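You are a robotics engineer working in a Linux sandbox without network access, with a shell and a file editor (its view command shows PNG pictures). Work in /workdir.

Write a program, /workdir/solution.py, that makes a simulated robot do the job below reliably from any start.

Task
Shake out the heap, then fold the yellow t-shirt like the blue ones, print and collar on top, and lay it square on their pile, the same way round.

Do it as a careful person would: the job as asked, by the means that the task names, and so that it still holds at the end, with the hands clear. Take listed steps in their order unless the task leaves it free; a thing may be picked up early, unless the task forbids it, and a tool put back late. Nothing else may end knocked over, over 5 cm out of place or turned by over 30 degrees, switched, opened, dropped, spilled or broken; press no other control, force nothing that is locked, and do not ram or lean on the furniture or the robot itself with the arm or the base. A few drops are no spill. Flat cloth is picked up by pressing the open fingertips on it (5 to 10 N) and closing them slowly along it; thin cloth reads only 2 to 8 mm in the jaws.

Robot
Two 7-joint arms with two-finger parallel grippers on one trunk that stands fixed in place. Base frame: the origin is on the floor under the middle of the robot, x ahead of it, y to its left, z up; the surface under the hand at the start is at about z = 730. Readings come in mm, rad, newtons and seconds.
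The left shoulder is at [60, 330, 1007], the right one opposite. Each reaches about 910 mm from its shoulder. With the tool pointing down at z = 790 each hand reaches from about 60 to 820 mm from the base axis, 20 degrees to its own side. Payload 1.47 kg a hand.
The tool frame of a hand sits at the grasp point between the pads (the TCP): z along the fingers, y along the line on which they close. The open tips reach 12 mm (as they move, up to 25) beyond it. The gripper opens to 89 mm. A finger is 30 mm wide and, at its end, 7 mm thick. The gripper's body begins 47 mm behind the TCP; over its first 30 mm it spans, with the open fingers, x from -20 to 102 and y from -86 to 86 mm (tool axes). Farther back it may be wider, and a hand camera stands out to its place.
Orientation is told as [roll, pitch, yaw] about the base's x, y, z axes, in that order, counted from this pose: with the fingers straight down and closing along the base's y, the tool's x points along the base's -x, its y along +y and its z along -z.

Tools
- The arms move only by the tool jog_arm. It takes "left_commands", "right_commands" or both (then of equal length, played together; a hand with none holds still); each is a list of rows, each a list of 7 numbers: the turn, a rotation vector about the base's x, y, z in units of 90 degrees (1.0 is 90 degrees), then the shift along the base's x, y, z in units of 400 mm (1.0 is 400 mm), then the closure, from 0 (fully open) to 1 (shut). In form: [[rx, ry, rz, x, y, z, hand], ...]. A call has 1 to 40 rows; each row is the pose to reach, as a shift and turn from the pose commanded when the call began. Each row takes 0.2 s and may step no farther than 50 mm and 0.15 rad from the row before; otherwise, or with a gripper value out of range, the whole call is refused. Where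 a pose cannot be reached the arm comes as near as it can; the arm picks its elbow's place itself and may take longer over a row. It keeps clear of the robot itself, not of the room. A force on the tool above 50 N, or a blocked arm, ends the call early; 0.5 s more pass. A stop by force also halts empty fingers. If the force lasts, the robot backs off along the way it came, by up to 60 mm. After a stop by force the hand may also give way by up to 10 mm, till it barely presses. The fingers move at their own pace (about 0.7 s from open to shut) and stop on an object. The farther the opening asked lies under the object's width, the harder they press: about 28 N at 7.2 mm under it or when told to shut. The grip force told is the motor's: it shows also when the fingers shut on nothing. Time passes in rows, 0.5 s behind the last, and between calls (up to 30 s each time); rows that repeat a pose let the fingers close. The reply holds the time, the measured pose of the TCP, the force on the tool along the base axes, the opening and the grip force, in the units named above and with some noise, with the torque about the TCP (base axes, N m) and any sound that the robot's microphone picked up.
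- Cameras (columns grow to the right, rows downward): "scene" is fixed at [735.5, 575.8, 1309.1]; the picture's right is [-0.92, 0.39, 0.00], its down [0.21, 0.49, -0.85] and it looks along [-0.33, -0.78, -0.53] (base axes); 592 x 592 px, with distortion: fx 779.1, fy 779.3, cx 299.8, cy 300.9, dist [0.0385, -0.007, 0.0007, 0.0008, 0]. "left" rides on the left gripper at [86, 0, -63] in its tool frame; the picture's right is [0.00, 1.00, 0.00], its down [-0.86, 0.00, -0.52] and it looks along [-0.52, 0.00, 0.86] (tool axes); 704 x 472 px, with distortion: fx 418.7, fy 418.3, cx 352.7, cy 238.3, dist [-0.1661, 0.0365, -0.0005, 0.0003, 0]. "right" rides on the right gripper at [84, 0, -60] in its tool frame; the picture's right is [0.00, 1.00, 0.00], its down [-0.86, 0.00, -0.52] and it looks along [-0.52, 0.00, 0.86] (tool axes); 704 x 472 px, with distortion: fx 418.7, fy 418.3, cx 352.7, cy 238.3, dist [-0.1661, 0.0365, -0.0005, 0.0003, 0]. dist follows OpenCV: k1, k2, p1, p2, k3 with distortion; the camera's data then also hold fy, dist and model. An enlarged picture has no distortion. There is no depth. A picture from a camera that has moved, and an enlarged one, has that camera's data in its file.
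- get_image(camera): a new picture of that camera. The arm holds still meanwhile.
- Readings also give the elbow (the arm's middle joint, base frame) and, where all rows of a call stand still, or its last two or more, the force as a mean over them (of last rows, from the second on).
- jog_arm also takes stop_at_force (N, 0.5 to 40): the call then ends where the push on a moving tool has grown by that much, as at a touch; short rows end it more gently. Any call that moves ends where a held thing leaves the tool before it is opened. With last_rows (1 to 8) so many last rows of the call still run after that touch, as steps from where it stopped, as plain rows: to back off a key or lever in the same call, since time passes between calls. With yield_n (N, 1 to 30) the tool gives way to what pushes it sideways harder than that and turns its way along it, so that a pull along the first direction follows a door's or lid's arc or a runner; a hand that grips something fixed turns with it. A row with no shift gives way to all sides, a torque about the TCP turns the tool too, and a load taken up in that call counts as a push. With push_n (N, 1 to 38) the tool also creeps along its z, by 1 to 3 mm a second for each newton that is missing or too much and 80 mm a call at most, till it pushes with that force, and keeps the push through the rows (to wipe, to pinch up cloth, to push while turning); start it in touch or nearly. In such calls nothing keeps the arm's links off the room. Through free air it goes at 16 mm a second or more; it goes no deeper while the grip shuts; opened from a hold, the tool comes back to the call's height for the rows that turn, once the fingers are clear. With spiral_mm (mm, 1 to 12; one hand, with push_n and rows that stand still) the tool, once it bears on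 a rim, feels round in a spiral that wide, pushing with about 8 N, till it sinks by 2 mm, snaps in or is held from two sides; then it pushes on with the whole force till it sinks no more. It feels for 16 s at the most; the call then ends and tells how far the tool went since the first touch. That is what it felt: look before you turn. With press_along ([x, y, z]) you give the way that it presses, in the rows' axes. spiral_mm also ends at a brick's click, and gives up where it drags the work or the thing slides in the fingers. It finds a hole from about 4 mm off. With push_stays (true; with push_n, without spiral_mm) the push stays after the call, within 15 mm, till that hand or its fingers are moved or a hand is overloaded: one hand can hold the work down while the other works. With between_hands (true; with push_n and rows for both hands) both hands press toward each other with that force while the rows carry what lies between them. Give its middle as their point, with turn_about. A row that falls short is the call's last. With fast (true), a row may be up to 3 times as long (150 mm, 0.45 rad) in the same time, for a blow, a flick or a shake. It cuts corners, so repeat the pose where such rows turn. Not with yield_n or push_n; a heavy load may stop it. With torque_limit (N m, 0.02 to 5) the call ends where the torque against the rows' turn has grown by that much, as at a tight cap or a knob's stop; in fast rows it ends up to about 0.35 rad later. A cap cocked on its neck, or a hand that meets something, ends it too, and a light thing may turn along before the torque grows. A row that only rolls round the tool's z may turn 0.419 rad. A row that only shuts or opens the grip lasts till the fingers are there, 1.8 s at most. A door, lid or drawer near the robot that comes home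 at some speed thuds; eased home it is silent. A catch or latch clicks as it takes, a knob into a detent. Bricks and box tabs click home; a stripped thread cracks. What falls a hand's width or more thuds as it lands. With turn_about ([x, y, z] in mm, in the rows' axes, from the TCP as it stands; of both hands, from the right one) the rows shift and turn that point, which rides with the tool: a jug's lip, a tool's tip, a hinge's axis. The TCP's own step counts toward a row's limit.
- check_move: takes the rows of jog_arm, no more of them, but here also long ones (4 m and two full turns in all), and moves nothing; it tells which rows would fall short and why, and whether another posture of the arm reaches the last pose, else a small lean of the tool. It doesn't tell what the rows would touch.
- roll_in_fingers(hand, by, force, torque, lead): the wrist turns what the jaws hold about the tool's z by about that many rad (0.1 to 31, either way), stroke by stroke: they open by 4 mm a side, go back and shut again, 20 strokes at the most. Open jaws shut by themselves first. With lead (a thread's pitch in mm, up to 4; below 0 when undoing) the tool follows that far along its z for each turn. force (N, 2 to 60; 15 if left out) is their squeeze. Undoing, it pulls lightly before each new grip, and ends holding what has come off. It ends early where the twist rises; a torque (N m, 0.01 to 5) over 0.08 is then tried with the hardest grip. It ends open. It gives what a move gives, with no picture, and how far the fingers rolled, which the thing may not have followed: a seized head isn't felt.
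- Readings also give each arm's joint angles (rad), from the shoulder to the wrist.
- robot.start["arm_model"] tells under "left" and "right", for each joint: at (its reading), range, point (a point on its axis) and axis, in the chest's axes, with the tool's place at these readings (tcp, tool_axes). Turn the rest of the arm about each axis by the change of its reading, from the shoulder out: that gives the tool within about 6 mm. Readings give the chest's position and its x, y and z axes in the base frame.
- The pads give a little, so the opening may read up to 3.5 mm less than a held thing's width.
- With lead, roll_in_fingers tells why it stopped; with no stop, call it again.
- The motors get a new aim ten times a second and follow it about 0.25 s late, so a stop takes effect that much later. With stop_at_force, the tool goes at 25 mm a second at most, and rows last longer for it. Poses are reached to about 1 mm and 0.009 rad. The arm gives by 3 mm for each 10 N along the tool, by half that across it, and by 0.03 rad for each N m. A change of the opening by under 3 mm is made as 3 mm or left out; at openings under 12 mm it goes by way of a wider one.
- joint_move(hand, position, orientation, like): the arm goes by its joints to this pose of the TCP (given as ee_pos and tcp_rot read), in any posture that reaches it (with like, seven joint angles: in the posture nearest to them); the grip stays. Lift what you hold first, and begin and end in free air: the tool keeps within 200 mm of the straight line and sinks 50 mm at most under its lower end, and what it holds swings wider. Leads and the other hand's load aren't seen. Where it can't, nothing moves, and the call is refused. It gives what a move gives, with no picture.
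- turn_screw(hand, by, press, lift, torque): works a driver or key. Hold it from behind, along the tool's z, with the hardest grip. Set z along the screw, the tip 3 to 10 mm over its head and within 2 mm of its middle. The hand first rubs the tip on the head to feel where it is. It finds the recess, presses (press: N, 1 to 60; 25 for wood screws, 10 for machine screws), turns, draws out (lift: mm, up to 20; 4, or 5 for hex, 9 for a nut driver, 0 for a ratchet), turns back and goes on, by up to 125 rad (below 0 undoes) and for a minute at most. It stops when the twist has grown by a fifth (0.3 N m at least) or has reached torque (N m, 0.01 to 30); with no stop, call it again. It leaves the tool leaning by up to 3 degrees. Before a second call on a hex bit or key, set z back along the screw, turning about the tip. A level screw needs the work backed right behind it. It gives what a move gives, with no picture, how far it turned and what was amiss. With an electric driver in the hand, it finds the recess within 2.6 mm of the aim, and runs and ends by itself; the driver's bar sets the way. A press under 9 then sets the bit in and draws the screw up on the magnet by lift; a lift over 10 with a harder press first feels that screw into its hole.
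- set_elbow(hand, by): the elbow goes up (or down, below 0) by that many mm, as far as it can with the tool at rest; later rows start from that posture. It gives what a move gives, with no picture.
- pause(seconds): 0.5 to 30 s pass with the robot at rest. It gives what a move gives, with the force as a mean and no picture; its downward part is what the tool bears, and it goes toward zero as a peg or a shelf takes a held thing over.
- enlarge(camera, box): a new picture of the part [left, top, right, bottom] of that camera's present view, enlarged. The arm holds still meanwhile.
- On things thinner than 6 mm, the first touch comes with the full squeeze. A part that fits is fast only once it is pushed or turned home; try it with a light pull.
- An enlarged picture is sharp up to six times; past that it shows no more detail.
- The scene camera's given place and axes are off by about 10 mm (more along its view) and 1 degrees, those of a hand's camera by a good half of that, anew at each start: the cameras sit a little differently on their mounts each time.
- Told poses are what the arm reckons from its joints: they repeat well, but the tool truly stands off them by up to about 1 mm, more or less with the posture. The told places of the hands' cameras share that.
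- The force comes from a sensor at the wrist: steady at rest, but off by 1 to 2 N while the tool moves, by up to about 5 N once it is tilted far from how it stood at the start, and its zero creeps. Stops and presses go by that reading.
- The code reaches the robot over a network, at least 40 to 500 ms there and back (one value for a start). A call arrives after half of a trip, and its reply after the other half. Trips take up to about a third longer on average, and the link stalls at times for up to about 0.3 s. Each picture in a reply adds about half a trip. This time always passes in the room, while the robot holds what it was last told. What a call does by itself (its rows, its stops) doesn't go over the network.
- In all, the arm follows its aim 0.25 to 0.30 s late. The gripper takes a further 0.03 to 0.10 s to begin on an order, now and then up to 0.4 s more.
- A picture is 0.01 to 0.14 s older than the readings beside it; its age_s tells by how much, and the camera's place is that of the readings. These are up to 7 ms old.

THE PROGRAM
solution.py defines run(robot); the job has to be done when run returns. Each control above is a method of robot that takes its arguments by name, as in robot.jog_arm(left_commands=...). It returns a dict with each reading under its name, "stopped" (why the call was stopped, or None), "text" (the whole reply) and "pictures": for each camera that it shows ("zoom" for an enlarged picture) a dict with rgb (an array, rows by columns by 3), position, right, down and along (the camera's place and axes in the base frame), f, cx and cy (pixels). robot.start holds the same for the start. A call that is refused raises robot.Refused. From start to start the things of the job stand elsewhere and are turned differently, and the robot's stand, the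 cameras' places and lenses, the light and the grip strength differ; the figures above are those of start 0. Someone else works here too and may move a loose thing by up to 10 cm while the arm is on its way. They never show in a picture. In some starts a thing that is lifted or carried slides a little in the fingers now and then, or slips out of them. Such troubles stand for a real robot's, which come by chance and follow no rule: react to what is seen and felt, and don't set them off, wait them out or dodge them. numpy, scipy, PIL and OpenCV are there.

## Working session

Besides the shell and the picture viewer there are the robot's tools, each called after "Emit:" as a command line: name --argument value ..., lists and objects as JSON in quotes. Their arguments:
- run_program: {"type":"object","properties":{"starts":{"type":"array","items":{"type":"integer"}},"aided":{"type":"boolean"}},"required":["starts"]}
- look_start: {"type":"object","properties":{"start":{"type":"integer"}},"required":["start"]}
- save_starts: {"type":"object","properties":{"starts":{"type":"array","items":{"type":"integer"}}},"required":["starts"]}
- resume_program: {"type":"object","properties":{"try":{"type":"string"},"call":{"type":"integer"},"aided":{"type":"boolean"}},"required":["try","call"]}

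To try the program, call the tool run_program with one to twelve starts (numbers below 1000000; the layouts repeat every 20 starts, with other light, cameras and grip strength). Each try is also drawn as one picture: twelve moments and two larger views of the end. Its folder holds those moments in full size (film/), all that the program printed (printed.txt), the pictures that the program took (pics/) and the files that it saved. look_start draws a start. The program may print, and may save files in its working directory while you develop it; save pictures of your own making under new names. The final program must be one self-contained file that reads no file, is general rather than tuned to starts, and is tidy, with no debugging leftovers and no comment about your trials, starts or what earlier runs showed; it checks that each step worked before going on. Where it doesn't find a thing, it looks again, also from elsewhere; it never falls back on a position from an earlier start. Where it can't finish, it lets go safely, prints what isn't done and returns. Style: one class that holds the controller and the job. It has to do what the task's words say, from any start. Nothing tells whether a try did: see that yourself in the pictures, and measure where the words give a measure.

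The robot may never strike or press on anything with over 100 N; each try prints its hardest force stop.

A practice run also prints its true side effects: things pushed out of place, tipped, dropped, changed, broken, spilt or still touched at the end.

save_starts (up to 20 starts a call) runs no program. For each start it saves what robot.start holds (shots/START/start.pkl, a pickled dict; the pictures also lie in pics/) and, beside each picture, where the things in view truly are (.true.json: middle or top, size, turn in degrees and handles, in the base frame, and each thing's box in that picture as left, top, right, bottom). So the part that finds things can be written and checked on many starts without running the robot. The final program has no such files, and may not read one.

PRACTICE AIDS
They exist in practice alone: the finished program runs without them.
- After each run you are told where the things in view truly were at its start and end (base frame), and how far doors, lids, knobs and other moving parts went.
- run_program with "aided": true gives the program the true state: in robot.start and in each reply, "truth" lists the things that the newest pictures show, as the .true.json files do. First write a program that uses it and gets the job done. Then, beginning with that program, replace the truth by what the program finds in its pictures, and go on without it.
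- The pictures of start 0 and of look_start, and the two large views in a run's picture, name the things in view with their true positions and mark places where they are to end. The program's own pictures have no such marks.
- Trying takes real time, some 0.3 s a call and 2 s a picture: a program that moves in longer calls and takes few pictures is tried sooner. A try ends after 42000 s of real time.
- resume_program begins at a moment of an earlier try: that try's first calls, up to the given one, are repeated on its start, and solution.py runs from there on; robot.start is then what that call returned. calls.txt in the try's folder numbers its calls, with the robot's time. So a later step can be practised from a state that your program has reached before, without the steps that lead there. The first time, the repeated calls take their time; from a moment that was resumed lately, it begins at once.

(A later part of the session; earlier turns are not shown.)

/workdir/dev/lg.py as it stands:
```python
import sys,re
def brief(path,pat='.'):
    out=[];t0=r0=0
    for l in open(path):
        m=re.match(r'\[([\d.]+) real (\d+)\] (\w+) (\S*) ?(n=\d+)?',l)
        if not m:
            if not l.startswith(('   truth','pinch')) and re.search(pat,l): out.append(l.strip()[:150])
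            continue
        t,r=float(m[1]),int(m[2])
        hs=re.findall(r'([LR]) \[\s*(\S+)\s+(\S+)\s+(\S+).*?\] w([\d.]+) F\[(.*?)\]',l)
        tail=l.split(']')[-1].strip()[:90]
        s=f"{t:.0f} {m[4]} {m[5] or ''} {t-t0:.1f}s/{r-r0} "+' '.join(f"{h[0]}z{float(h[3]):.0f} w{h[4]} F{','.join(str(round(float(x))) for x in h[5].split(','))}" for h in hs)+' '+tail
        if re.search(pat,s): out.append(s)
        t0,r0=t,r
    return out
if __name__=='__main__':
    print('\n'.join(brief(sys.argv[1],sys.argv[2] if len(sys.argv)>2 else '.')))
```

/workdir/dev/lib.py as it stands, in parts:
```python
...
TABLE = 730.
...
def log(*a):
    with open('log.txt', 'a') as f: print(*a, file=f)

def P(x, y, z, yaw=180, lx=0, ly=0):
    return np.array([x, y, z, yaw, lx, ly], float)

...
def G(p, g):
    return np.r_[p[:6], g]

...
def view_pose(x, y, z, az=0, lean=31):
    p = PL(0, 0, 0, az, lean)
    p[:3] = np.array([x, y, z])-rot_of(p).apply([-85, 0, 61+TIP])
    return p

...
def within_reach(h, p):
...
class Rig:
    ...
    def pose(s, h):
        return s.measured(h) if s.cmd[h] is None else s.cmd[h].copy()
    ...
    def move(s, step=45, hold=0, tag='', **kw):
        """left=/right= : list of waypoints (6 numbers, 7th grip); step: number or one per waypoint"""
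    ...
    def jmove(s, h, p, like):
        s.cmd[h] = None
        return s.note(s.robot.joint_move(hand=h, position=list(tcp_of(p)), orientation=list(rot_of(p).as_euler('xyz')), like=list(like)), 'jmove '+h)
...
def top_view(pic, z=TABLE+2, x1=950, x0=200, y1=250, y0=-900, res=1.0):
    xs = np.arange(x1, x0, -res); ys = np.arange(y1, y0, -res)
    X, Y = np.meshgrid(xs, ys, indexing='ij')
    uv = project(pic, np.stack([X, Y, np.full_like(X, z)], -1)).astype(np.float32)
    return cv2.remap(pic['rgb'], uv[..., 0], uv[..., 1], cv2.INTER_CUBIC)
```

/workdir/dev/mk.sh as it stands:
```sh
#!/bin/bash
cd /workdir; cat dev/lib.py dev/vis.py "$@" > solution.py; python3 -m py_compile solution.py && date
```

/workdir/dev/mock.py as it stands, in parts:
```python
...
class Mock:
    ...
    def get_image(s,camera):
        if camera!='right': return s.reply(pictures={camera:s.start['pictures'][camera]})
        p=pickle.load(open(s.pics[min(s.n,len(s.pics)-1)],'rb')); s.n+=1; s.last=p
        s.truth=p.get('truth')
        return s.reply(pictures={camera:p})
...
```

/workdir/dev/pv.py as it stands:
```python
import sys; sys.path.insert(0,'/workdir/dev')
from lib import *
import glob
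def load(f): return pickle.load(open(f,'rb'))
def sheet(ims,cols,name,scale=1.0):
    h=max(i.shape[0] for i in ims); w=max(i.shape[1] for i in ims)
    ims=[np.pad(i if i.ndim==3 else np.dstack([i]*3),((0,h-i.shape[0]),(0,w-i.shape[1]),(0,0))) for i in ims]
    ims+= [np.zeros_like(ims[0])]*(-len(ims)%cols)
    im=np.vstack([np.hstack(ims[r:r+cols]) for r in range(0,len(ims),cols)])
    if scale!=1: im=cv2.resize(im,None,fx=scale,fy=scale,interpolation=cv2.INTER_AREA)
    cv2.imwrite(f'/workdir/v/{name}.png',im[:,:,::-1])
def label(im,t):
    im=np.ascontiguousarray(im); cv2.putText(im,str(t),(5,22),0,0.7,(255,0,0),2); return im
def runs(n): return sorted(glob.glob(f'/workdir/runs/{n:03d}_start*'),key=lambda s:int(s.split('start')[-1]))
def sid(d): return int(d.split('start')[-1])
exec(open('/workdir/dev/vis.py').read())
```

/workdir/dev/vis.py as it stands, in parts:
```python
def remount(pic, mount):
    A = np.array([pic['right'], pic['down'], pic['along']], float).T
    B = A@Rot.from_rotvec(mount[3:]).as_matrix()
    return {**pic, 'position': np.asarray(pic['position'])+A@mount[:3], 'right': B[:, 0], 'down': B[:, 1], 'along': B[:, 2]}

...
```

View /workdir/v/a.png

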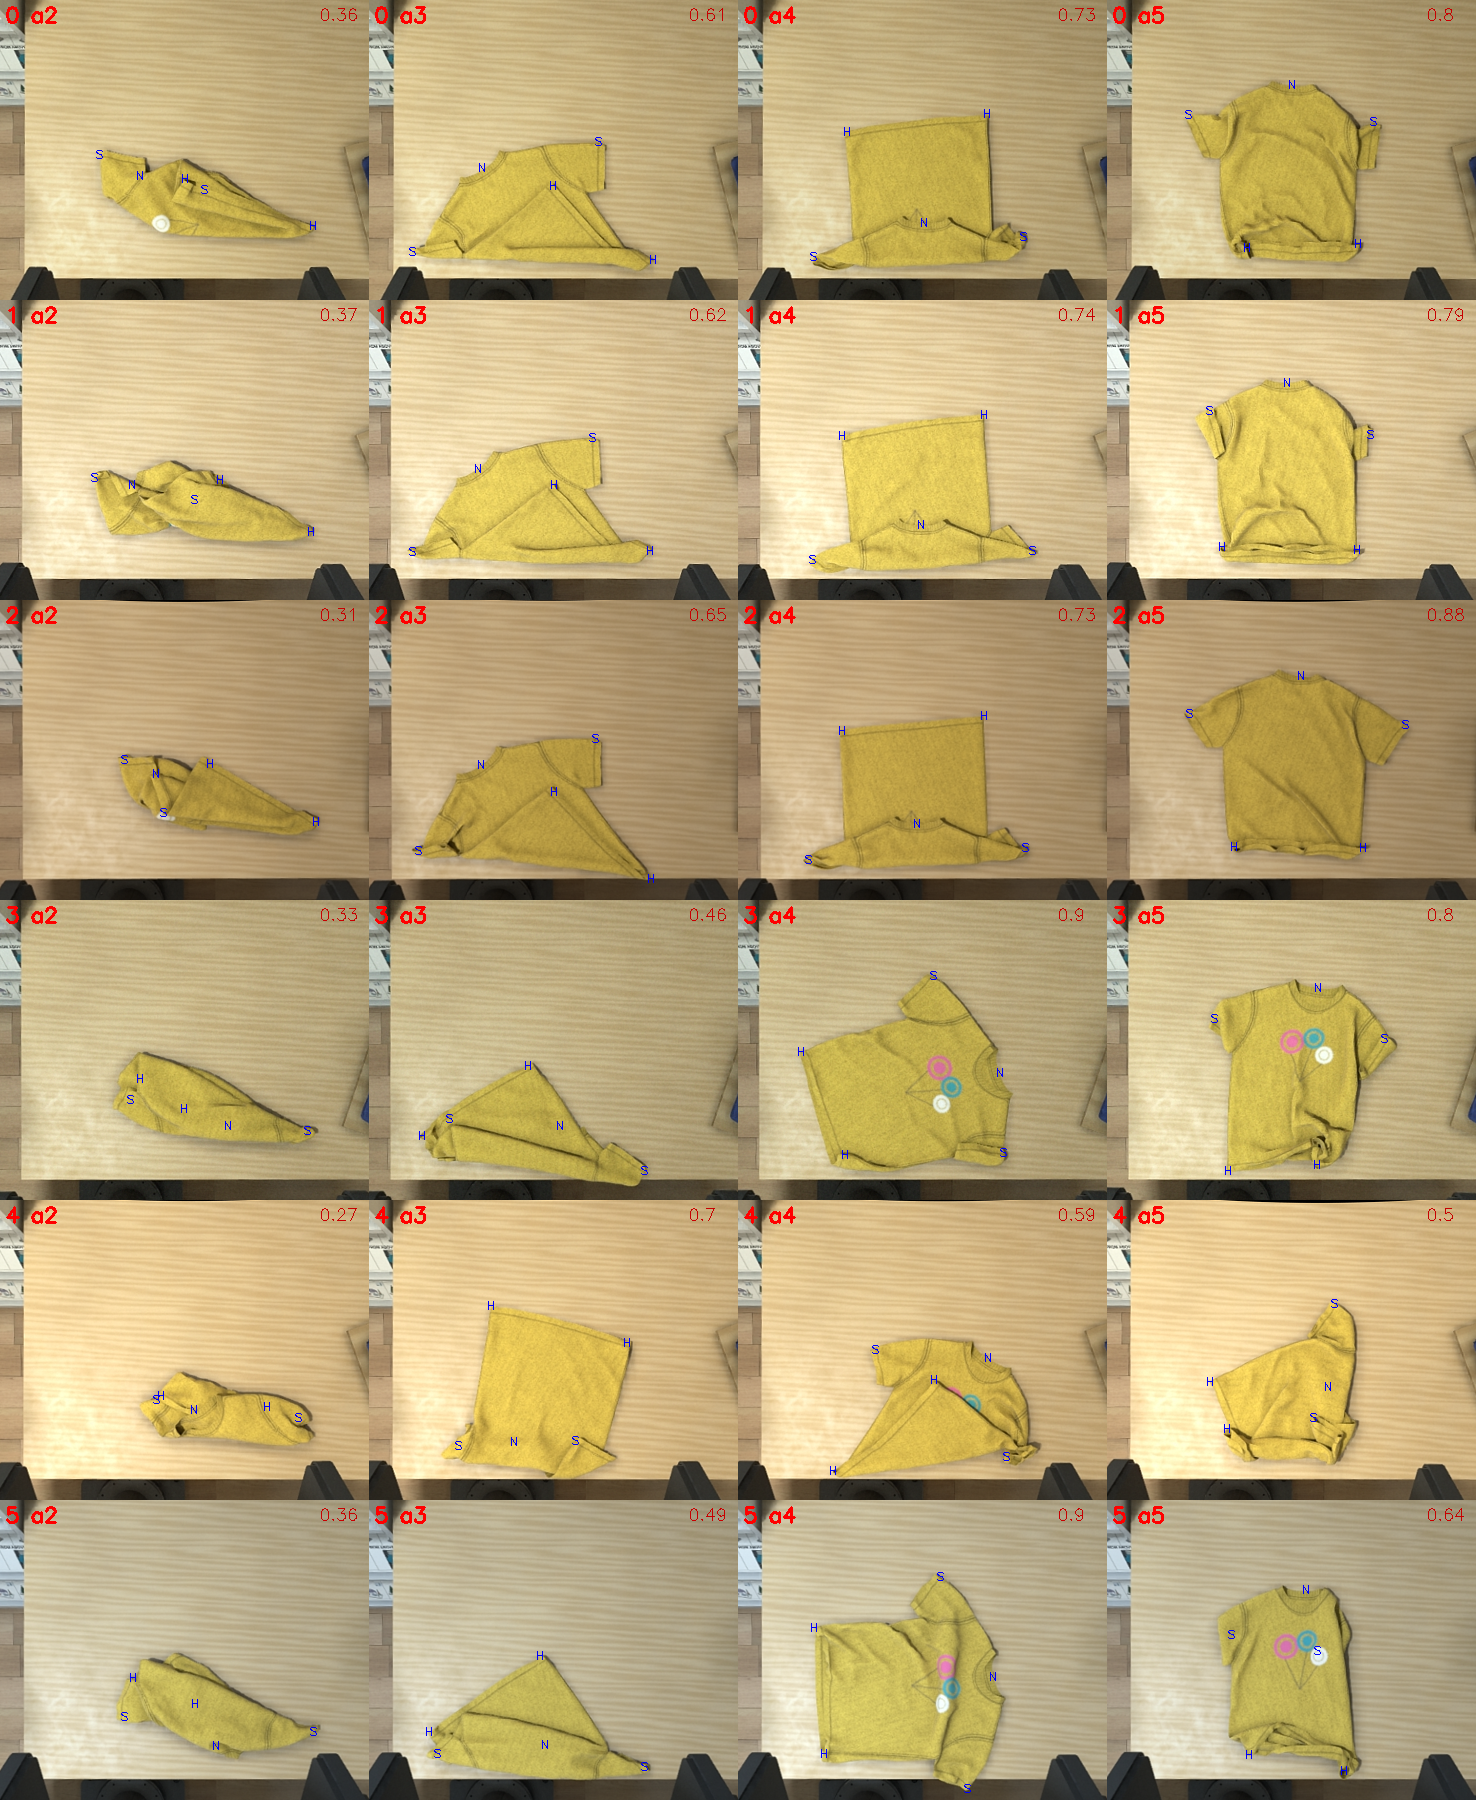

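View /workdir/v/b.png

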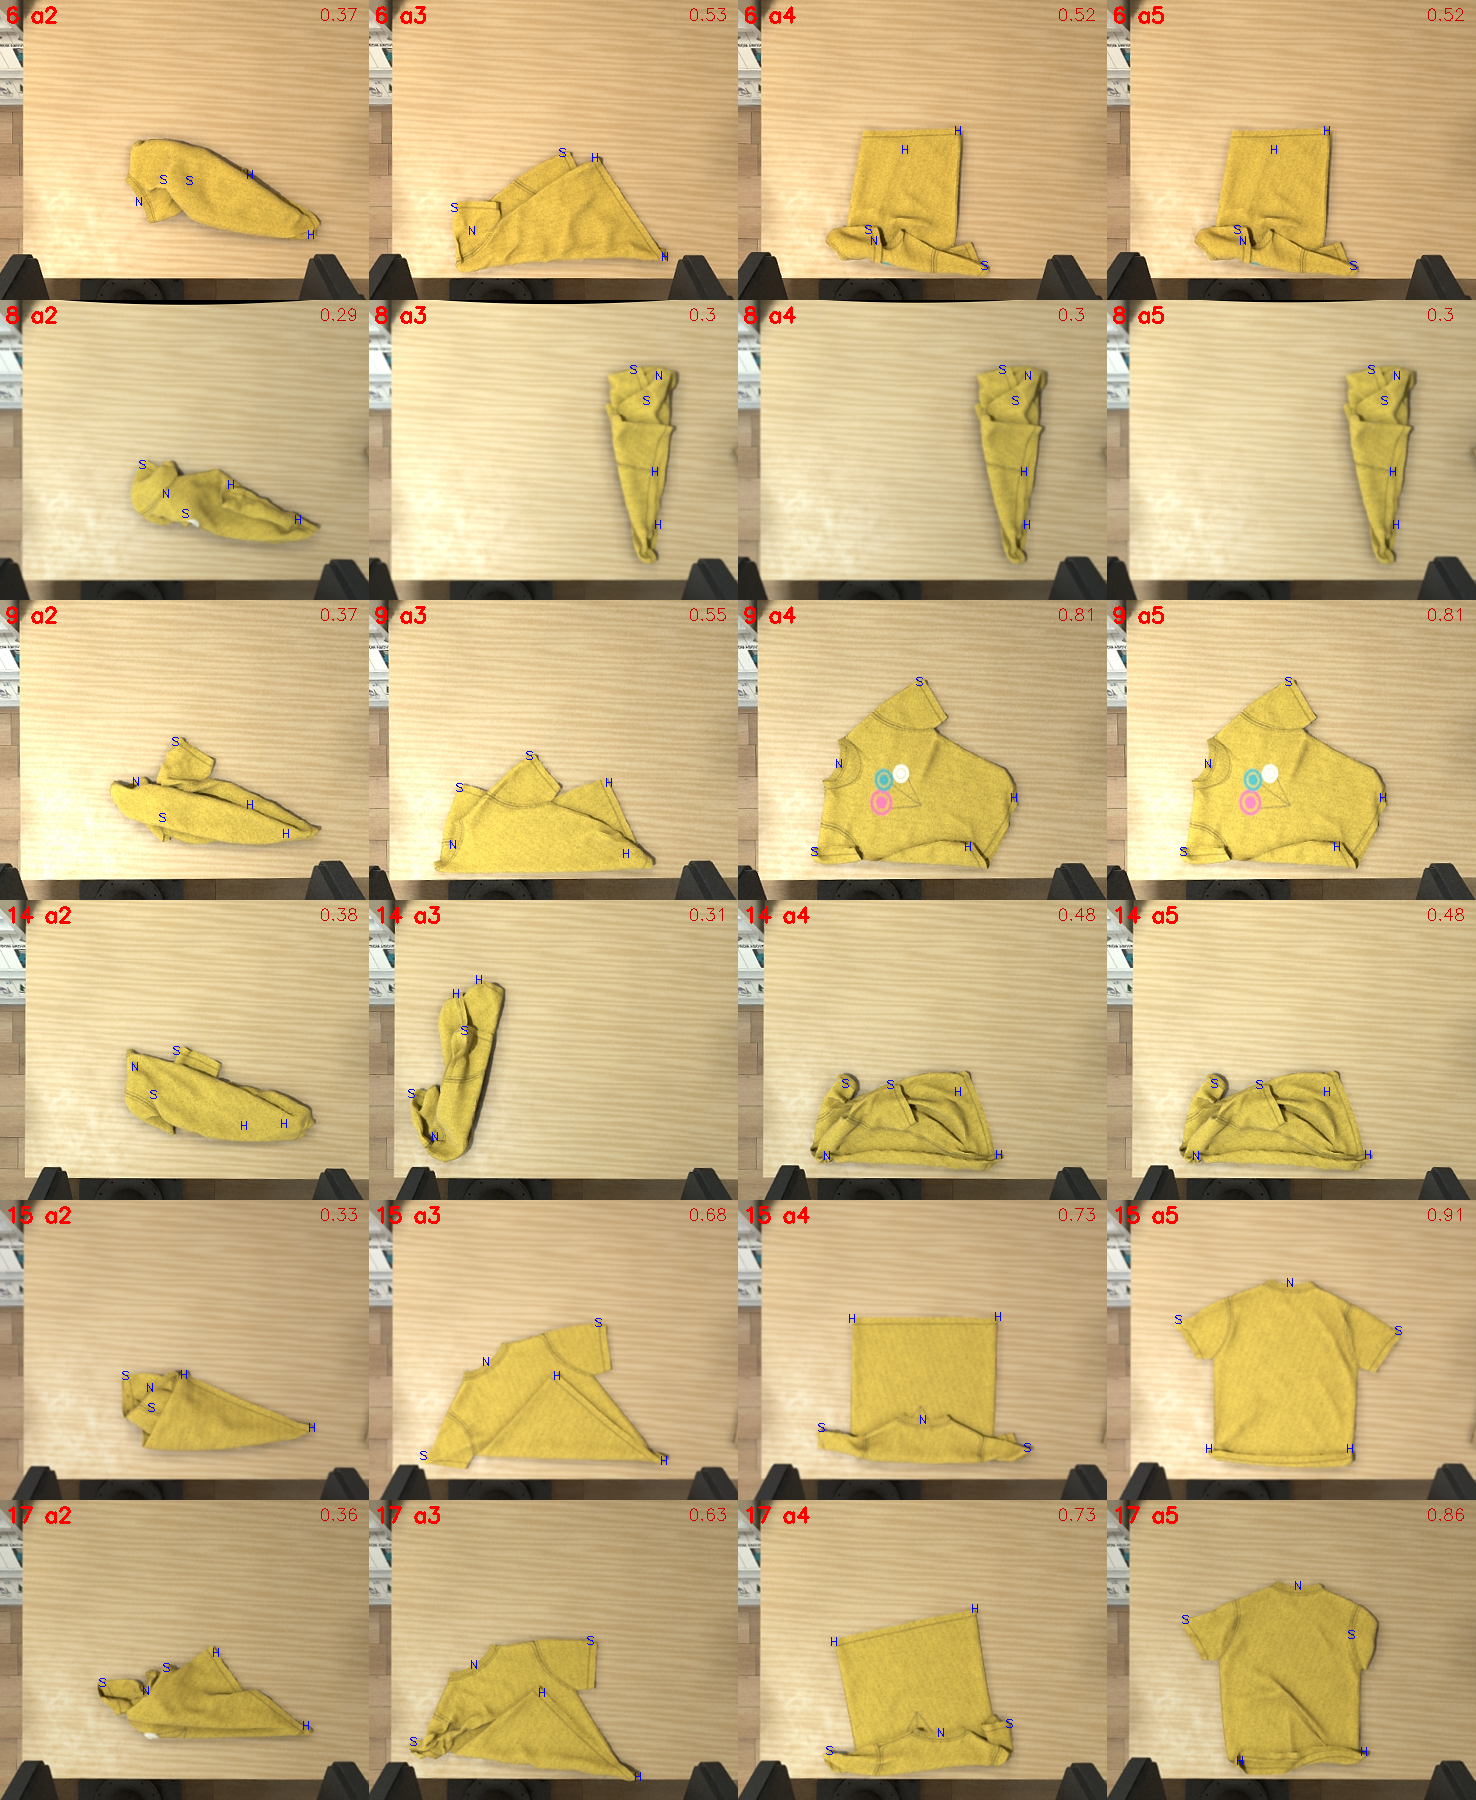

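```bash
cd /workdir/dev; ls ../runs/004_start0/*.pkl; python3 -c "
from pv import *
ims=[]
for d in runs(4)[:2]:
    for f in sorted(glob.glob(d+'/p_*.pkl'))[:6]:
        ims.append(label(load(f)['rgb'].copy(),f.split('/')[-1]))
sheet(ims[:6],3,'a',0.8)
p=load(runs(5)[0]+'/p_03_v3.pkl')
for t in p['truth']: print(t)
"
```

```text
../runs/004_start0/p_00_v0.pkl
../runs/004_start0/p_01_v1.pkl
../runs/004_start0/p_02_v2.pkl
../runs/004_start0/p_03_v3.pkl
../runs/004_start0/p_04_v4.pkl
../runs/004_start0/p_05_v5.pkl
{'name': 'yellow t-shirt', 'centre': [521.0, -155.0, 758.0], 'corners': [[431.0, -221.0, 741.0], [568.0, -272.0, 737.0], [596.0, -89.0, 768.0], [514.0, -35.0, 742.0]], 'top_z': 803.0, 'own_corners': [[490.0, -97.0, 732.0], [448.0, -178.0, 732.0], [449.0, -219.0, 731.0], [549.0, -66.0, 731.0]], 'lies_open': 0.21, 'neck': [575.0, -241.0, 732.0]}
{'name': 'folded blue t-shirt', 'centre': [478.0, -712.0, 772.0], 'size': [189.0, 229.0, 21.0], 'yaw': -75.0, 'tilt': 0, 'foot_top_z': [761.0, 782.0]}
{'name': 'folded blue t-shirt', 'centre': [488.0, -699.0, 750.0], 'size': [189.0, 229.0, 21.0], 'yaw': -77.0, 'tilt': 0, 'foot_top_z': [738.0, 763.0]}
{'name': 'shirt board', 'centre': [482.0, -706.0, 735.0], 'size': [220.0, 260.0, 10.0], 'yaw': -76.0, 'tilt': 0, 'foot_top_z': [730.0, 740.0]}
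```

View /workdir/v/a.png

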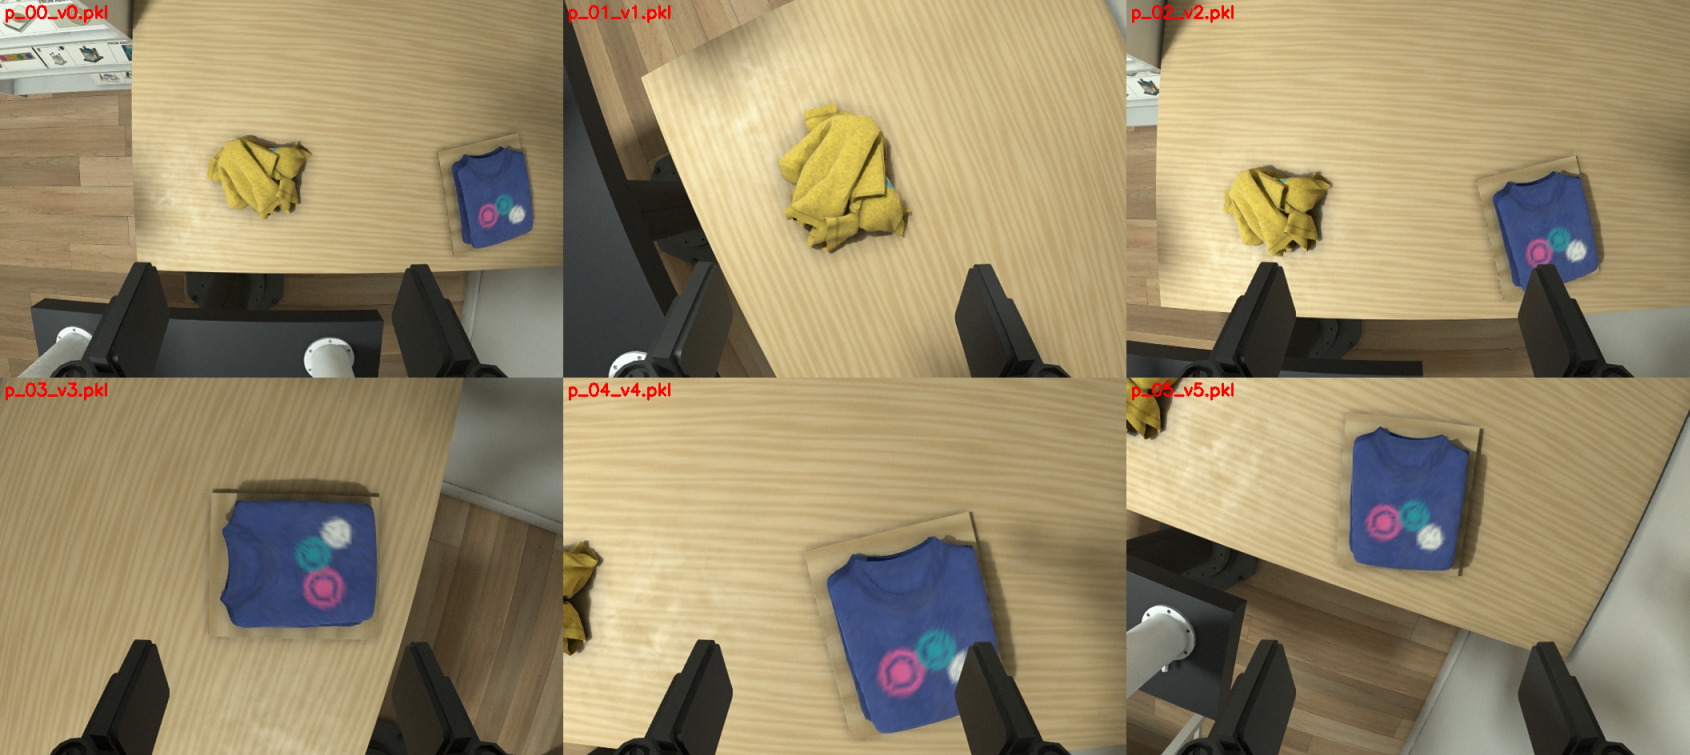

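```bash
cd /workdir/dev; python3 -c "
from pv import *
ims=[]
for s,nm in [(15,'a5'),(2,'a5'),(3,'a4'),(8,'a3'),(14,'a4'),(6,'a4')]:
    z=load(glob.glob(f'/workdir/runs/005_start{s}/z_*_{nm}.pkl')[0]); print(z['rgb'].shape, z['f'])
    t=top_view(remount(z,z['mount']),TABLE+5,790,280,100,-480,1.0).copy()
    ims.append(label(t,f'{s} {nm}'))
sheet(ims,3,'a')
"
```

```text
(474, 704, 3) 752.9
(474, 704, 3) 739.8
(474, 704, 3) 707.6
(474, 704, 3) 711.6
(474, 704, 3) 1120.4
(474, 704, 3) 946.6
```

View /workdir/v/a.png

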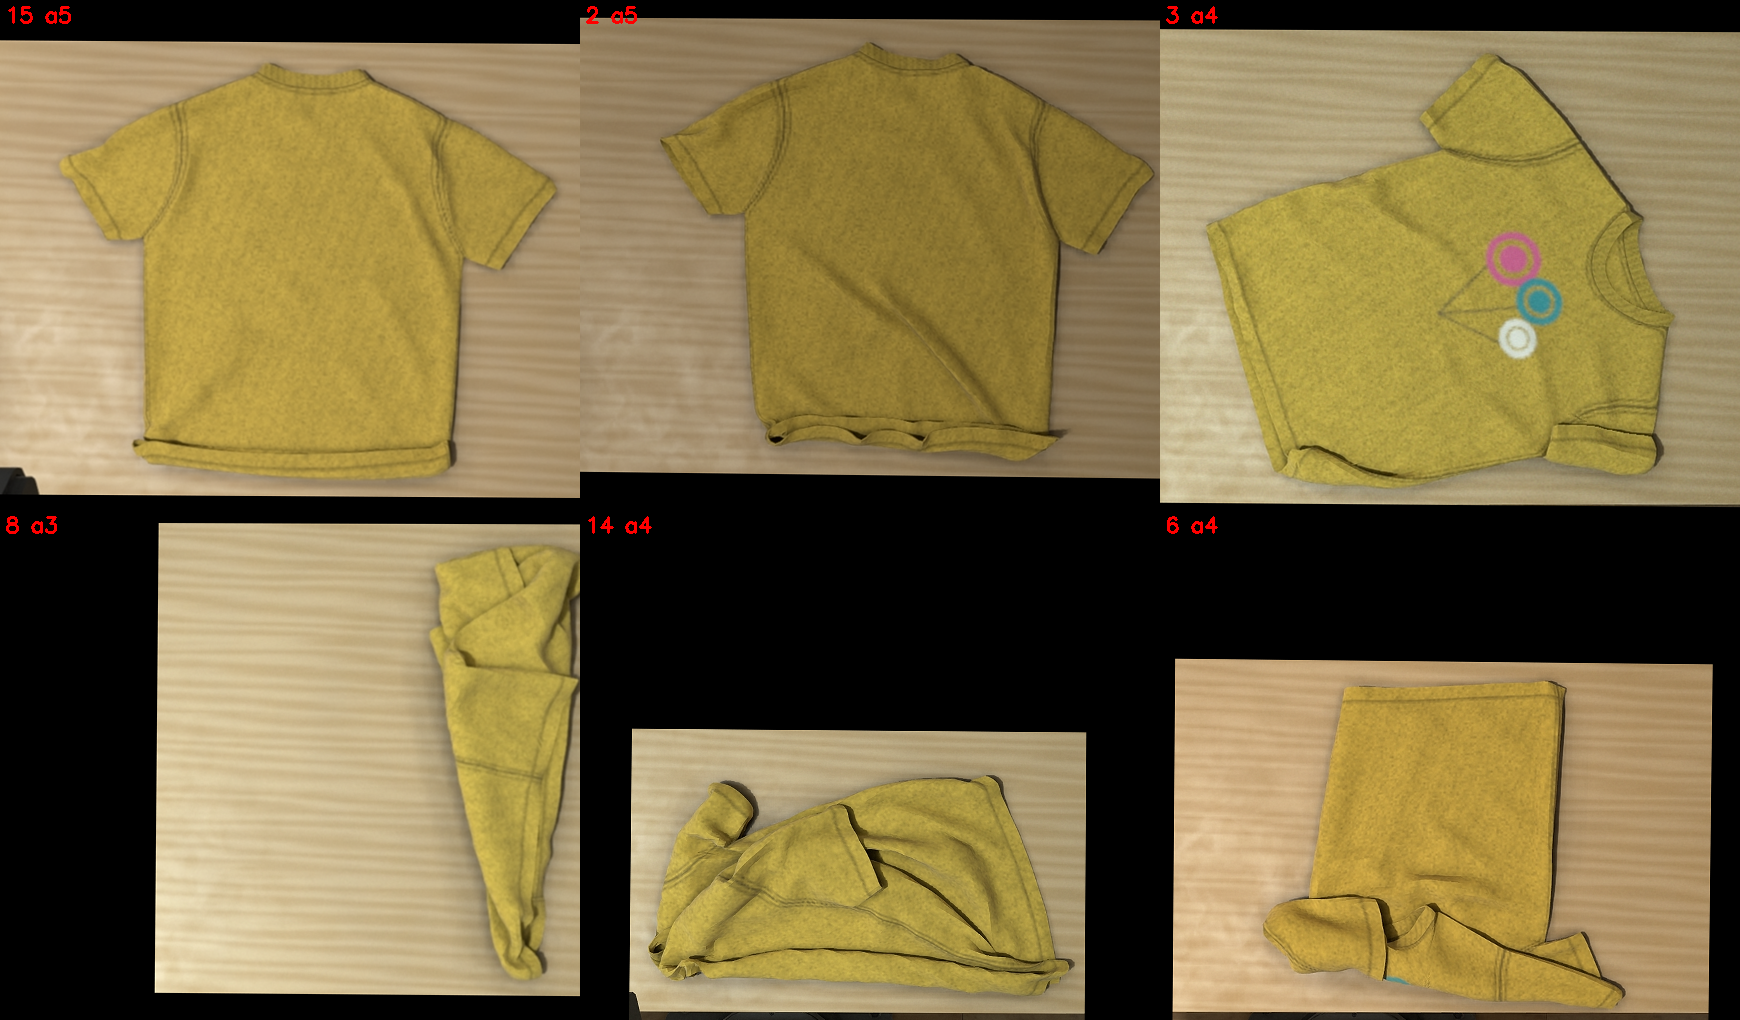

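```bash
cd /workdir; cat > dev/e4.py <<'EOF'

CENTRES = {(521,-155):0,(538,-153):1,(515,-162):2,(516,-151):3,(523,-148):4,(509,-159):5,(528,-148):6,(515,-151):7,(516,-171):8,(515,-178):9,(542,-161):10,(533,-172):12,(533,-150):13,(532,-181):14,(518,-173):15,(531,-174):16,(531,-156):17,(513,-153):18,(539,-154):19}
def things(g, name, y=-640):
    g.move(right=[g.pose('right')+[0,0,80,0,0,0], view_pose(500, y, 1250, 0, 31)], step=100, hold=1)
    r = g.robot.get_image(camera='right')
    pickle.dump({**r['pictures']['right'], 'truth': r['truth'], 'mount': g.mount}, open(f'p_{g.npic:02d}_{name}.pkl', 'wb')); g.npic += 1
    T = [t for t in r['truth'] if 'yellow' not in t['name']]
    log('THINGS', name, [(t['centre'], t['yaw']) for t in T])
    B = [t for t in T if 'board' in t['name']][0]
    return np.array(B['centre'][:2]), B['yaw']+90, T

def run(robot):
    g = Rig(robot)
    t = [t for t in robot.start['truth'] if 'yellow' in t['name']][0]
    k = CENTRES[min(CENTRES, key=lambda c: np.hypot(c[0]-t['centre'][0], c[1]-t['centre'][1]))]
    g.jmove('right', P(450, -450, 1100), [0.2, -0.3, 0, 2.0, 0, 1.3, 0.2])
    c, a, T = things(g, 'before')
    u = np.array([np.cos(np.radians(a)), np.sin(np.radians(a))]); v = np.array([-u[1], u[0]])
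    var = k % 3
    log('variant', var)
    up = lambda p, dz: p+[0, 0, dz, 0, 0, 0]
    shift = np.array([0, 200, 0, 0, 0, 0.])
    if var == 0:
        p = within_reach('right', P(*(c+30*v), 795, 180+a-90))
        g.move(right=[G(up(p, 80), .1), up(p, 5)], step=100)
        g.move(right=up(p, -25), step=8, stop_at_force=4, tag='touch')
        p = g.pose('right')
        g.move(right=[p]*4+[p+shift], step=15, push_n=10, tag='drag')
    elif var == 1:
        p = within_reach('right', P(*(c+(110+8)*v), 750, 180+a-90))
        g.move(right=[G(up(p, 100), .1), up(p, 5)], step=100)
        g.move(right=up(p, -25), step=8, stop_at_force=4, tag='touch')
        p = g.pose('right')
        g.move(right=[p]*4+[p+shift], step=15, push_n=15, tag='drag')
    else:
        p = within_reach('right', P(*(c-(110+25)*v), 736, 180+a-90))
        p[2] = 731+15*np.sin(np.radians(np.linalg.norm(p[4:6])))+45*np.sin(np.radians(abs(p[4:6]@u)))
        log(p)
        g.move(right=[G(up(p, 130), .3), up(p, 30)], step=100)
        g.move(right=[p, p+shift], step=15, tag='drag')
    c2, a2, T = things(g, 'pulled', -560)
    u = np.array([np.cos(np.radians(a2)), np.sin(np.radians(a2))]); v = np.array([-u[1], u[0]])
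    p = P(*(c2+(110+25)*v), 729, 180+a2-90)
    v0 = np.array([-np.sin(np.radians(a)), np.cos(np.radians(a))])
    q = P(*(c+(110+15)*v0), 729, 180+a-90)
    g.move(right=[G(up(p, 130), .1), up(p, 30)], step=100)
    g.move(right=[p, q], step=15, tag='push')
    g.move(right=q+np.r_[20*v0, 20, 0, 0, 0])
    things(g, 'back')
EOF
dev/mk.sh dev/e4.py
```

```text
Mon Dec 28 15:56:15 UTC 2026
```

Emit:
run_program --starts '[0,1,2,3,4,5]' --aided true

```text
start 0: the program ran to its end; ended at 23 s after 13 calls; force stops 1, the hardest at 54 N; side effects: bt pile was pushed out of place; picture: runs/006_start0/film.png
truly, at the start (base frame, mm): yellow t-shirt middle [521.0, -155.0, 758.0], its own corners (two of the hem, then the upper outer ends) [[490.0, -97.0, 732.0], [448.0, -178.0, 732.0], [449.0, -219.0, 731.0], [549.0, -66.0, 731.0]], the middle of its top edge [575.0, -241.0, 732.0], 21% lying open
truly, at the end (base frame, mm): yellow t-shirt middle [521.0, -155.0, 758.0], its own corners (two of the hem, then the upper outer ends) [[490.0, -97.0, 732.0], [448.0, -178.0, 732.0], [449.0, -219.0, 731.0], [549.0, -66.0, 731.0]], the middle of its top edge [575.0, -241.0, 732.0], 21% lying open; folded blue t-shirt middle [475.0, -508.0, 767.0], turned -75.0 degrees; folded blue t-shirt middle [486.0, -501.0, 746.0], turned -77.0 degrees; shirt board middle [482.0, -706.0, 735.0], turned -76.0 degrees

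start 1: the program crashed; ended at 16 s after 8 calls; force stops 0; side effects: none; picture: runs/006_start1/film.png
truly, at the start (base frame, mm): yellow t-shirt middle [538.0, -153.0, 757.0], its own corners (two of the hem, then the upper outer ends) [[542.0, -144.0, 731.0], [496.0, -181.0, 731.0], [465.0, -205.0, 732.0], [610.0, -97.0, 731.0]], the middle of its top edge [431.0, -160.0, 733.0], 25% lying open
truly, at the end (base frame, mm): yellow t-shirt middle [538.0, -153.0, 757.0], its own corners (two of the hem, then the upper outer ends) [[542.0, -144.0, 731.0], [496.0, -181.0, 731.0], [465.0, -205.0, 732.0], [610.0, -97.0, 731.0]], the middle of its top edge [431.0, -160.0, 733.0], 25% lying open; folded blue t-shirt middle [520.0, -748.0, 772.0], turned -67.0 degrees; folded blue t-shirt middle [528.0, -741.0, 750.0], turned -69.0 degrees
Traceback (most recent call last):
  File "solution.py", line 310, in run
    c2, a2, T = things(g, 'pulled', -560)
                ~~~~~~^^^^^^^^^^^^^^^^^^^
  File "solution.py", line 278, in things
    B = [t for t in T if 'board' in t['name']][0]
        ~~~~~~~~~~~~~~~~~~~~~~~~~~~~~~~~~~~~~~^^^
IndexError: list index out of range

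start 2: the program ran to its end; ended at 27 s after 12 calls; force stops 0; side effects: none; picture: runs/006_start2/film.png
truly, at the start (base frame, mm): yellow t-shirt middle [515.0, -162.0, 758.0], its own corners (two of the hem, then the upper outer ends) [[449.0, -156.0, 732.0], [493.0, -236.0, 732.0], [527.0, -258.0, 731.0], [457.0, -89.0, 731.0]], the middle of its top edge [616.0, -166.0, 732.0], 20% lying open
truly, at the end (base frame, mm): yellow t-shirt middle [515.0, -162.0, 758.0], its own corners (two of the hem, then the upper outer ends) [[449.0, -156.0, 732.0], [493.0, -236.0, 732.0], [527.0, -258.0, 731.0], [457.0, -89.0, 731.0]], the middle of its top edge [616.0, -166.0, 732.0], 20% lying open; folded blue t-shirt middle [505.0, -743.0, 772.0], turned -93.0 degrees; folded blue t-shirt middle [515.0, -743.0, 750.0], turned -96.0 degrees; shirt board middle [510.0, -739.0, 735.0], turned -94.0 degrees

start 3: the program ran to its end; ended at 28 s after 13 calls; force stops 1, the hardest at 52 N; side effects: bt pile was pushed out of place; picture: runs/006_start3/film.png
truly, at the start (base frame, mm): yellow t-shirt middle [516.0, -151.0, 757.0], its own corners (two of the hem, then the upper outer ends) [[506.0, -145.0, 731.0], [537.0, -195.0, 731.0], [557.0, -230.0, 732.0], [469.0, -71.0, 731.0]], the middle of its top edge [507.0, -258.0, 733.0], 24% lying open
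truly, at the end (base frame, mm): yellow t-shirt middle [516.0, -151.0, 757.0], its own corners (two of the hem, then the upper outer ends) [[506.0, -145.0, 731.0], [537.0, -195.0, 731.0], [557.0, -230.0, 732.0], [469.0, -71.0, 731.0]], the middle of its top edge [507.0, -258.0, 733.0], 24% lying open; folded blue t-shirt middle [493.0, -517.0, 767.0], turned -108.0 degrees; folded blue t-shirt middle [502.0, -518.0, 746.0], turned -110.0 degrees; shirt board middle [492.0, -709.0, 735.0], turned -109.0 degrees

start 4: the program crashed; ended at 14 s after 8 calls; force stops 0; side effects: none; picture: runs/006_start4/film.png
truly, at the start (base frame, mm): yellow t-shirt middle [523.0, -148.0, 757.0], its own corners (two of the hem, then the upper outer ends) [[517.0, -139.0, 731.0], [522.0, -197.0, 731.0], [523.0, -238.0, 732.0], [518.0, -56.0, 731.0]], the middle of its top edge [467.0, -239.0, 733.0], 24% lying open
truly, at the end (base frame, mm): yellow t-shirt middle [523.0, -148.0, 757.0], its own corners (two of the hem, then the upper outer ends) [[517.0, -139.0, 731.0], [522.0, -197.0, 731.0], [523.0, -238.0, 732.0], [518.0, -56.0, 731.0]], the middle of its top edge [467.0, -239.0, 733.0], 24% lying open; folded blue t-shirt middle [527.0, -725.0, 772.0], turned -69.0 degrees; folded blue t-shirt middle [535.0, -717.0, 750.0], turned -71.0 degrees
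Traceback (most recent call last):
  File "solution.py", line 310, in run
    c2, a2, T = things(g, 'pulled', -560)
                ~~~~~~^^^^^^^^^^^^^^^^^^^
  File "solution.py", line 278, in things
    B = [t for t in T if 'board' in t['name']][0]
        ~~~~~~~~~~~~~~~~~~~~~~~~~~~~~~~~~~~~~~^^^
IndexError: list index out of range

start 5: the program ran to its end; ended at 33 s after 12 calls; force stops 0; side effects: bt board was pushed out of place; picture: runs/006_start5/film.png
truly, at the start (base frame, mm): yellow t-shirt middle [509.0, -159.0, 757.0], its own corners (two of the hem, then the upper outer ends) [[499.0, -159.0, 731.0], [552.0, -183.0, 731.0], [588.0, -201.0, 732.0], [426.0, -119.0, 731.0]], the middle of its top edge [562.0, -252.0, 733.0], 24% lying open
truly, at the end (base frame, mm): yellow t-shirt middle [509.0, -159.0, 757.0], its own corners (two of the hem, then the upper outer ends) [[499.0, -159.0, 731.0], [552.0, -183.0, 731.0], [588.0, -201.0, 732.0], [426.0, -119.0, 731.0]], the middle of its top edge [562.0, -252.0, 733.0], 24% lying open; folded blue t-shirt middle [452.0, -771.0, 772.0], turned -126.0 degrees; folded blue t-shirt middle [460.0, -771.0, 750.0], turned -128.0 degrees; shirt board middle [477.0, -720.0, 735.0], turned -128.0 degrees
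```

```bash
cd /workdir; for s in 0 1 2 3 4 5; do echo == $s; python3 dev/lg.py runs/006_start$s/log.txt 'THINGS|touch|drag|push' | cut -c1-170; done
```

```text
== 0
THINGS before [([478.0, -712.0, 772.0], -75.0), ([488.0, -699.0, 750.0], -77.0), ([482.0, -706.0, 735.0], -76.0)]
10 touch n=4 2.1s/7 Rz773 w81.3 F0,0,1 stopped in row 4 (right hand): the force on the tool changed by as much as was asked; the 
14 drag n=18 4.3s/30 Rz762 w81.9 F0,-4,7 
THINGS pulled [([477.0, -514.0, 768.0], -75.0), ([488.0, -507.0, 747.0], -77.0), ([482.0, -706.0, 735.0], -76.0)]
20 push n=3 1.2s/6 Rz763 w83.2 F-4,6,19 stops so far: 1, the hardest at 54 N stopped in row 3 (right hand): the force on the tool 
THINGS back [([475.0, -508.0, 767.0], -75.0), ([486.0, -501.0, 746.0], -77.0), ([482.0, -706.0, 735.0], -76.0)]
== 1
THINGS before [([520.0, -748.0, 772.0], -67.0), ([528.0, -741.0, 750.0], -69.0), ([523.0, -741.0, 735.0], -68.0)]
10 touch n=4 2.1s/7 Rz734 w72.4 F1,1,5 stopped in row 4 (right hand): the force on the tool changed by as much as was asked; the 
13 drag n=18 2.3s/15 Rz730 w72.8 F1,1,-1 stopped in row 7 (right hand): the held thing left the tool; the commanded pose is now the
THINGS pulled [([520.0, -748.0, 772.0], -67.0), ([528.0, -741.0, 750.0], -69.0)]
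== 2
THINGS before [([505.0, -743.0, 772.0], -93.0), ([515.0, -743.0, 750.0], -95.0), ([511.0, -739.0, 735.0], -94.0)]
13 drag n=16 3.9s/18 Rz734 w62.8 F0,-3,1 
THINGS pulled [([506.0, -553.0, 772.0], -93.0), ([516.0, -554.0, 750.0], -96.0), ([511.0, -549.0, 735.0], -94.0)]
23 push n=16 3.9s/19 Rz729 w80.8 F0,4,1 
THINGS back [([505.0, -743.0, 772.0], -93.0), ([515.0, -743.0, 750.0], -96.0), ([510.0, -739.0, 735.0], -94.0)]
== 3
THINGS before [([486.0, -712.0, 772.0], -107.0), ([495.0, -710.0, 750.0], -110.0), ([492.0, -709.0, 735.0], -109.0)]
12 touch n=4 2.3s/9 Rz773 w80.0 F0,0,0 stopped in row 4 (right hand): the force on the tool changed by as much as was asked; the 
16 drag n=18 4.4s/30 Rz762 w80.0 F1,-4,7 
THINGS pulled [([487.0, -514.0, 767.0], -107.0), ([496.0, -515.0, 747.0], -110.0), ([492.0, -709.0, 735.0], -109.0)]
24 push n=3 1.3s/7 Rz762 w82.9 F-4,5,16 stops so far: 1, the hardest at 52 N stopped in row 3 (right hand): the force on the tool 
THINGS back [([493.0, -517.0, 767.0], -108.0), ([502.0, -518.0, 746.0], -110.0), ([492.0, -709.0, 735.0], -109.0)]
== 4
THINGS before [([527.0, -725.0, 772.0], -69.0), ([535.0, -717.0, 750.0], -71.0), ([530.0, -719.0, 735.0], -70.0)]
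10 touch n=4 2.0s/7 Rz732 w79.5 F0,0,1 stopped in row 4 (right hand): the force on the tool changed by as much as was asked; the 
12 drag n=18 1.5s/8 Rz732 w79.5 F0,0,1 stopped in row 4 (right hand): the held thing left the tool; the commanded pose is now the
THINGS pulled [([527.0, -725.0, 772.0], -69.0), ([535.0, -717.0, 750.0], -71.0)]
== 5
THINGS before [([477.0, -803.0, 772.0], -114.0), ([486.0, -798.0, 750.0], -117.0), ([484.0, -801.0, 735.0], -116.0)]
15 drag n=17 4.4s/18 Rz733 w62.9 F-1,-2,0 
THINGS pulled [([505.0, -621.0, 772.0], -128.0), ([512.0, -621.0, 750.0], -130.0), ([512.0, -621.0, 735.0], -129.0)]
27 push n=15 4.0s/19 Rz731 w80.4 F1,2,3 
THINGS back [([452.0, -771.0, 772.0], -126.0), ([460.0, -771.0, 750.0], -128.0), ([477.0, -720.0, 735.0], -128.0)]
```

View /workdir/runs/006_start0/film.png

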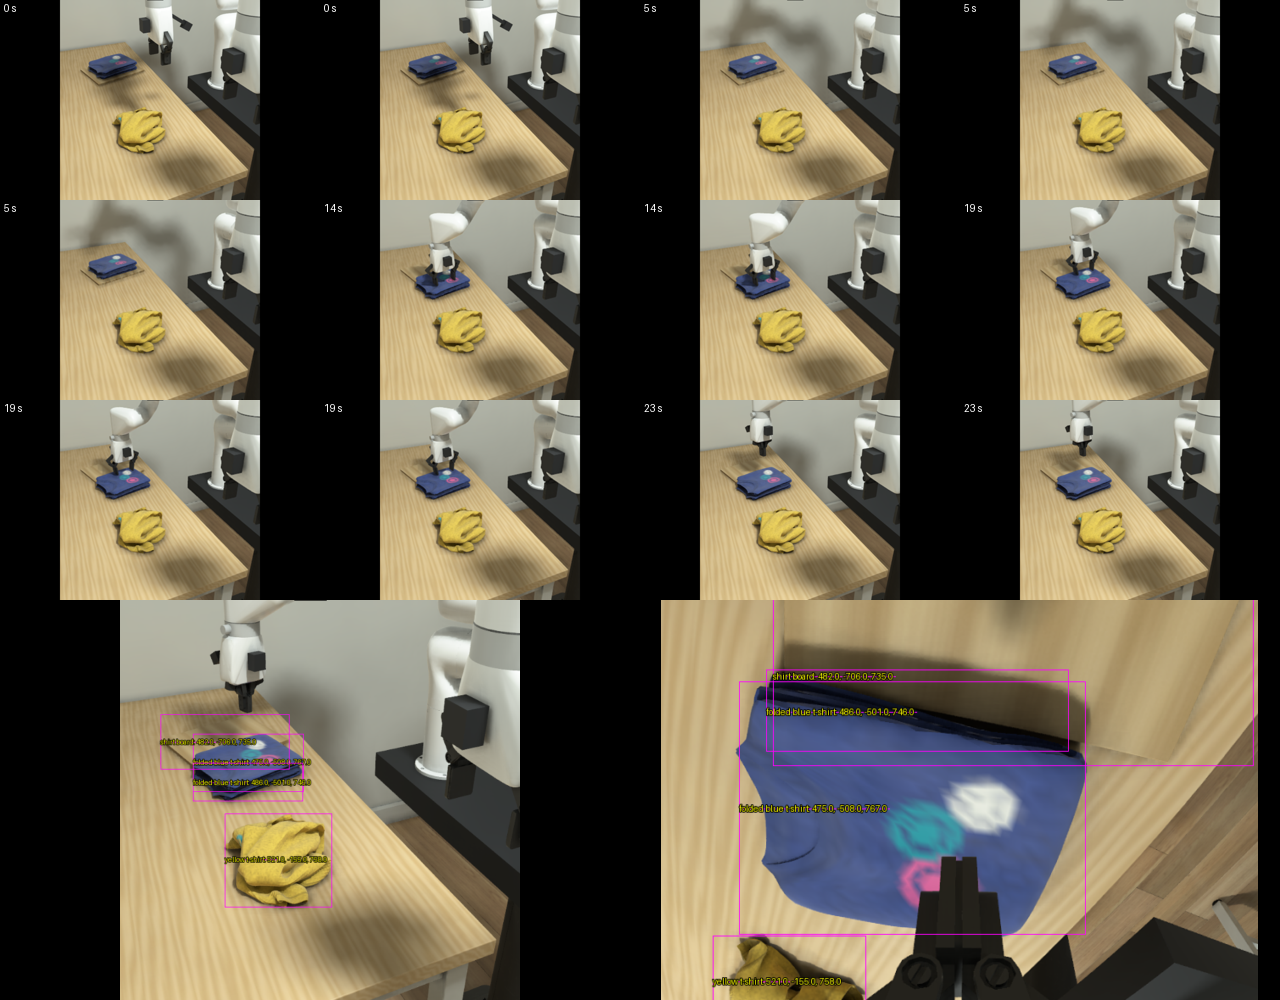

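```bash
cd /workdir/dev; python3 -c "
from pv import *
ims=[]
for s in (3,5,0,17):
    z=load(glob.glob(f'/workdir/runs/005_start{s}/z_*_a5.pkl')[0])
    t=top_view(remount(z,z['mount']),TABLE+5,790,280,80,-460,1.25).copy()
    ims.append(label(t,f'{s} a5'))
for s in (3,5,0,17):
    p=load(sorted(glob.glob(f'/workdir/runs/005_start{s}/p_*_hang.pkl'))[-1]); ims.append(cv2.resize(p['rgb'],(420,420)))
sheet(ims,4,'a')
"; for s in 3 5; do grep pinch ../runs/005_start$s/log.txt | tail -1 | sed 's/array//g; s/np.float64//g'; python3 lg.py ../runs/005_start$s/log.txt 'close|stretch|span|shake' | tail -4; done
```

```text
pinch {'left': (([556.3,  36.1]), (62.92034423010834)), 'right': (([327.3, -40.6]), (151.5598818480967))} {'left': ([556.3,  36.1, 730. , 242.9,   0. ,   0. ]), 'right': ([327.3, -40.6, 730. , 331.6,  -0. ,   0. ])}
139 close n=8 8.6s/265 Lz840 w3.8 F-1,0,0 Rz841 w3.5 F0,0,0 
144 stretch n=11 1.9s/94 Lz1260 w3.8 F1,-5,0 Rz1261 w3.2 F0,4,0 stopped in row 3 (right hand): the force on the tool changed by as much as was asked; the 
span 262.43338804693366
147 shake n=8 2.7s/103 Lz1226 w3.8 F0,-3,0 Rz1225 w3.2 F0,4,0 
pinch {'left': (([608.8,   6.3]), (50.29349127938734)), 'right': (([347.5,  -9.2]), (129.8791706427219))} {'left': ([608.8,   6.3, 730. , 230.3,   0. ,   0. ]), 'right': ([347.5,  -9.2, 730. , 309.9,  -0. ,   0. ])}
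171 close n=8 9.2s/178 Lz840 w3.6 F-2,0,-1 Rz840 w3.6 F2,0,0 
176 stretch n=11 1.8s/36 Lz1261 w3.6 F0,-5,0 Rz1261 w3.2 F-1,5,0 stopped in row 3 (left hand): the force on the tool changed by as much as was asked; the c
span 269.13110824923876
179 shake n=8 3.0s/70 Lz1225 w3.6 F0,-3,0 Rz1225 w3.2 F-1,4,0 
```

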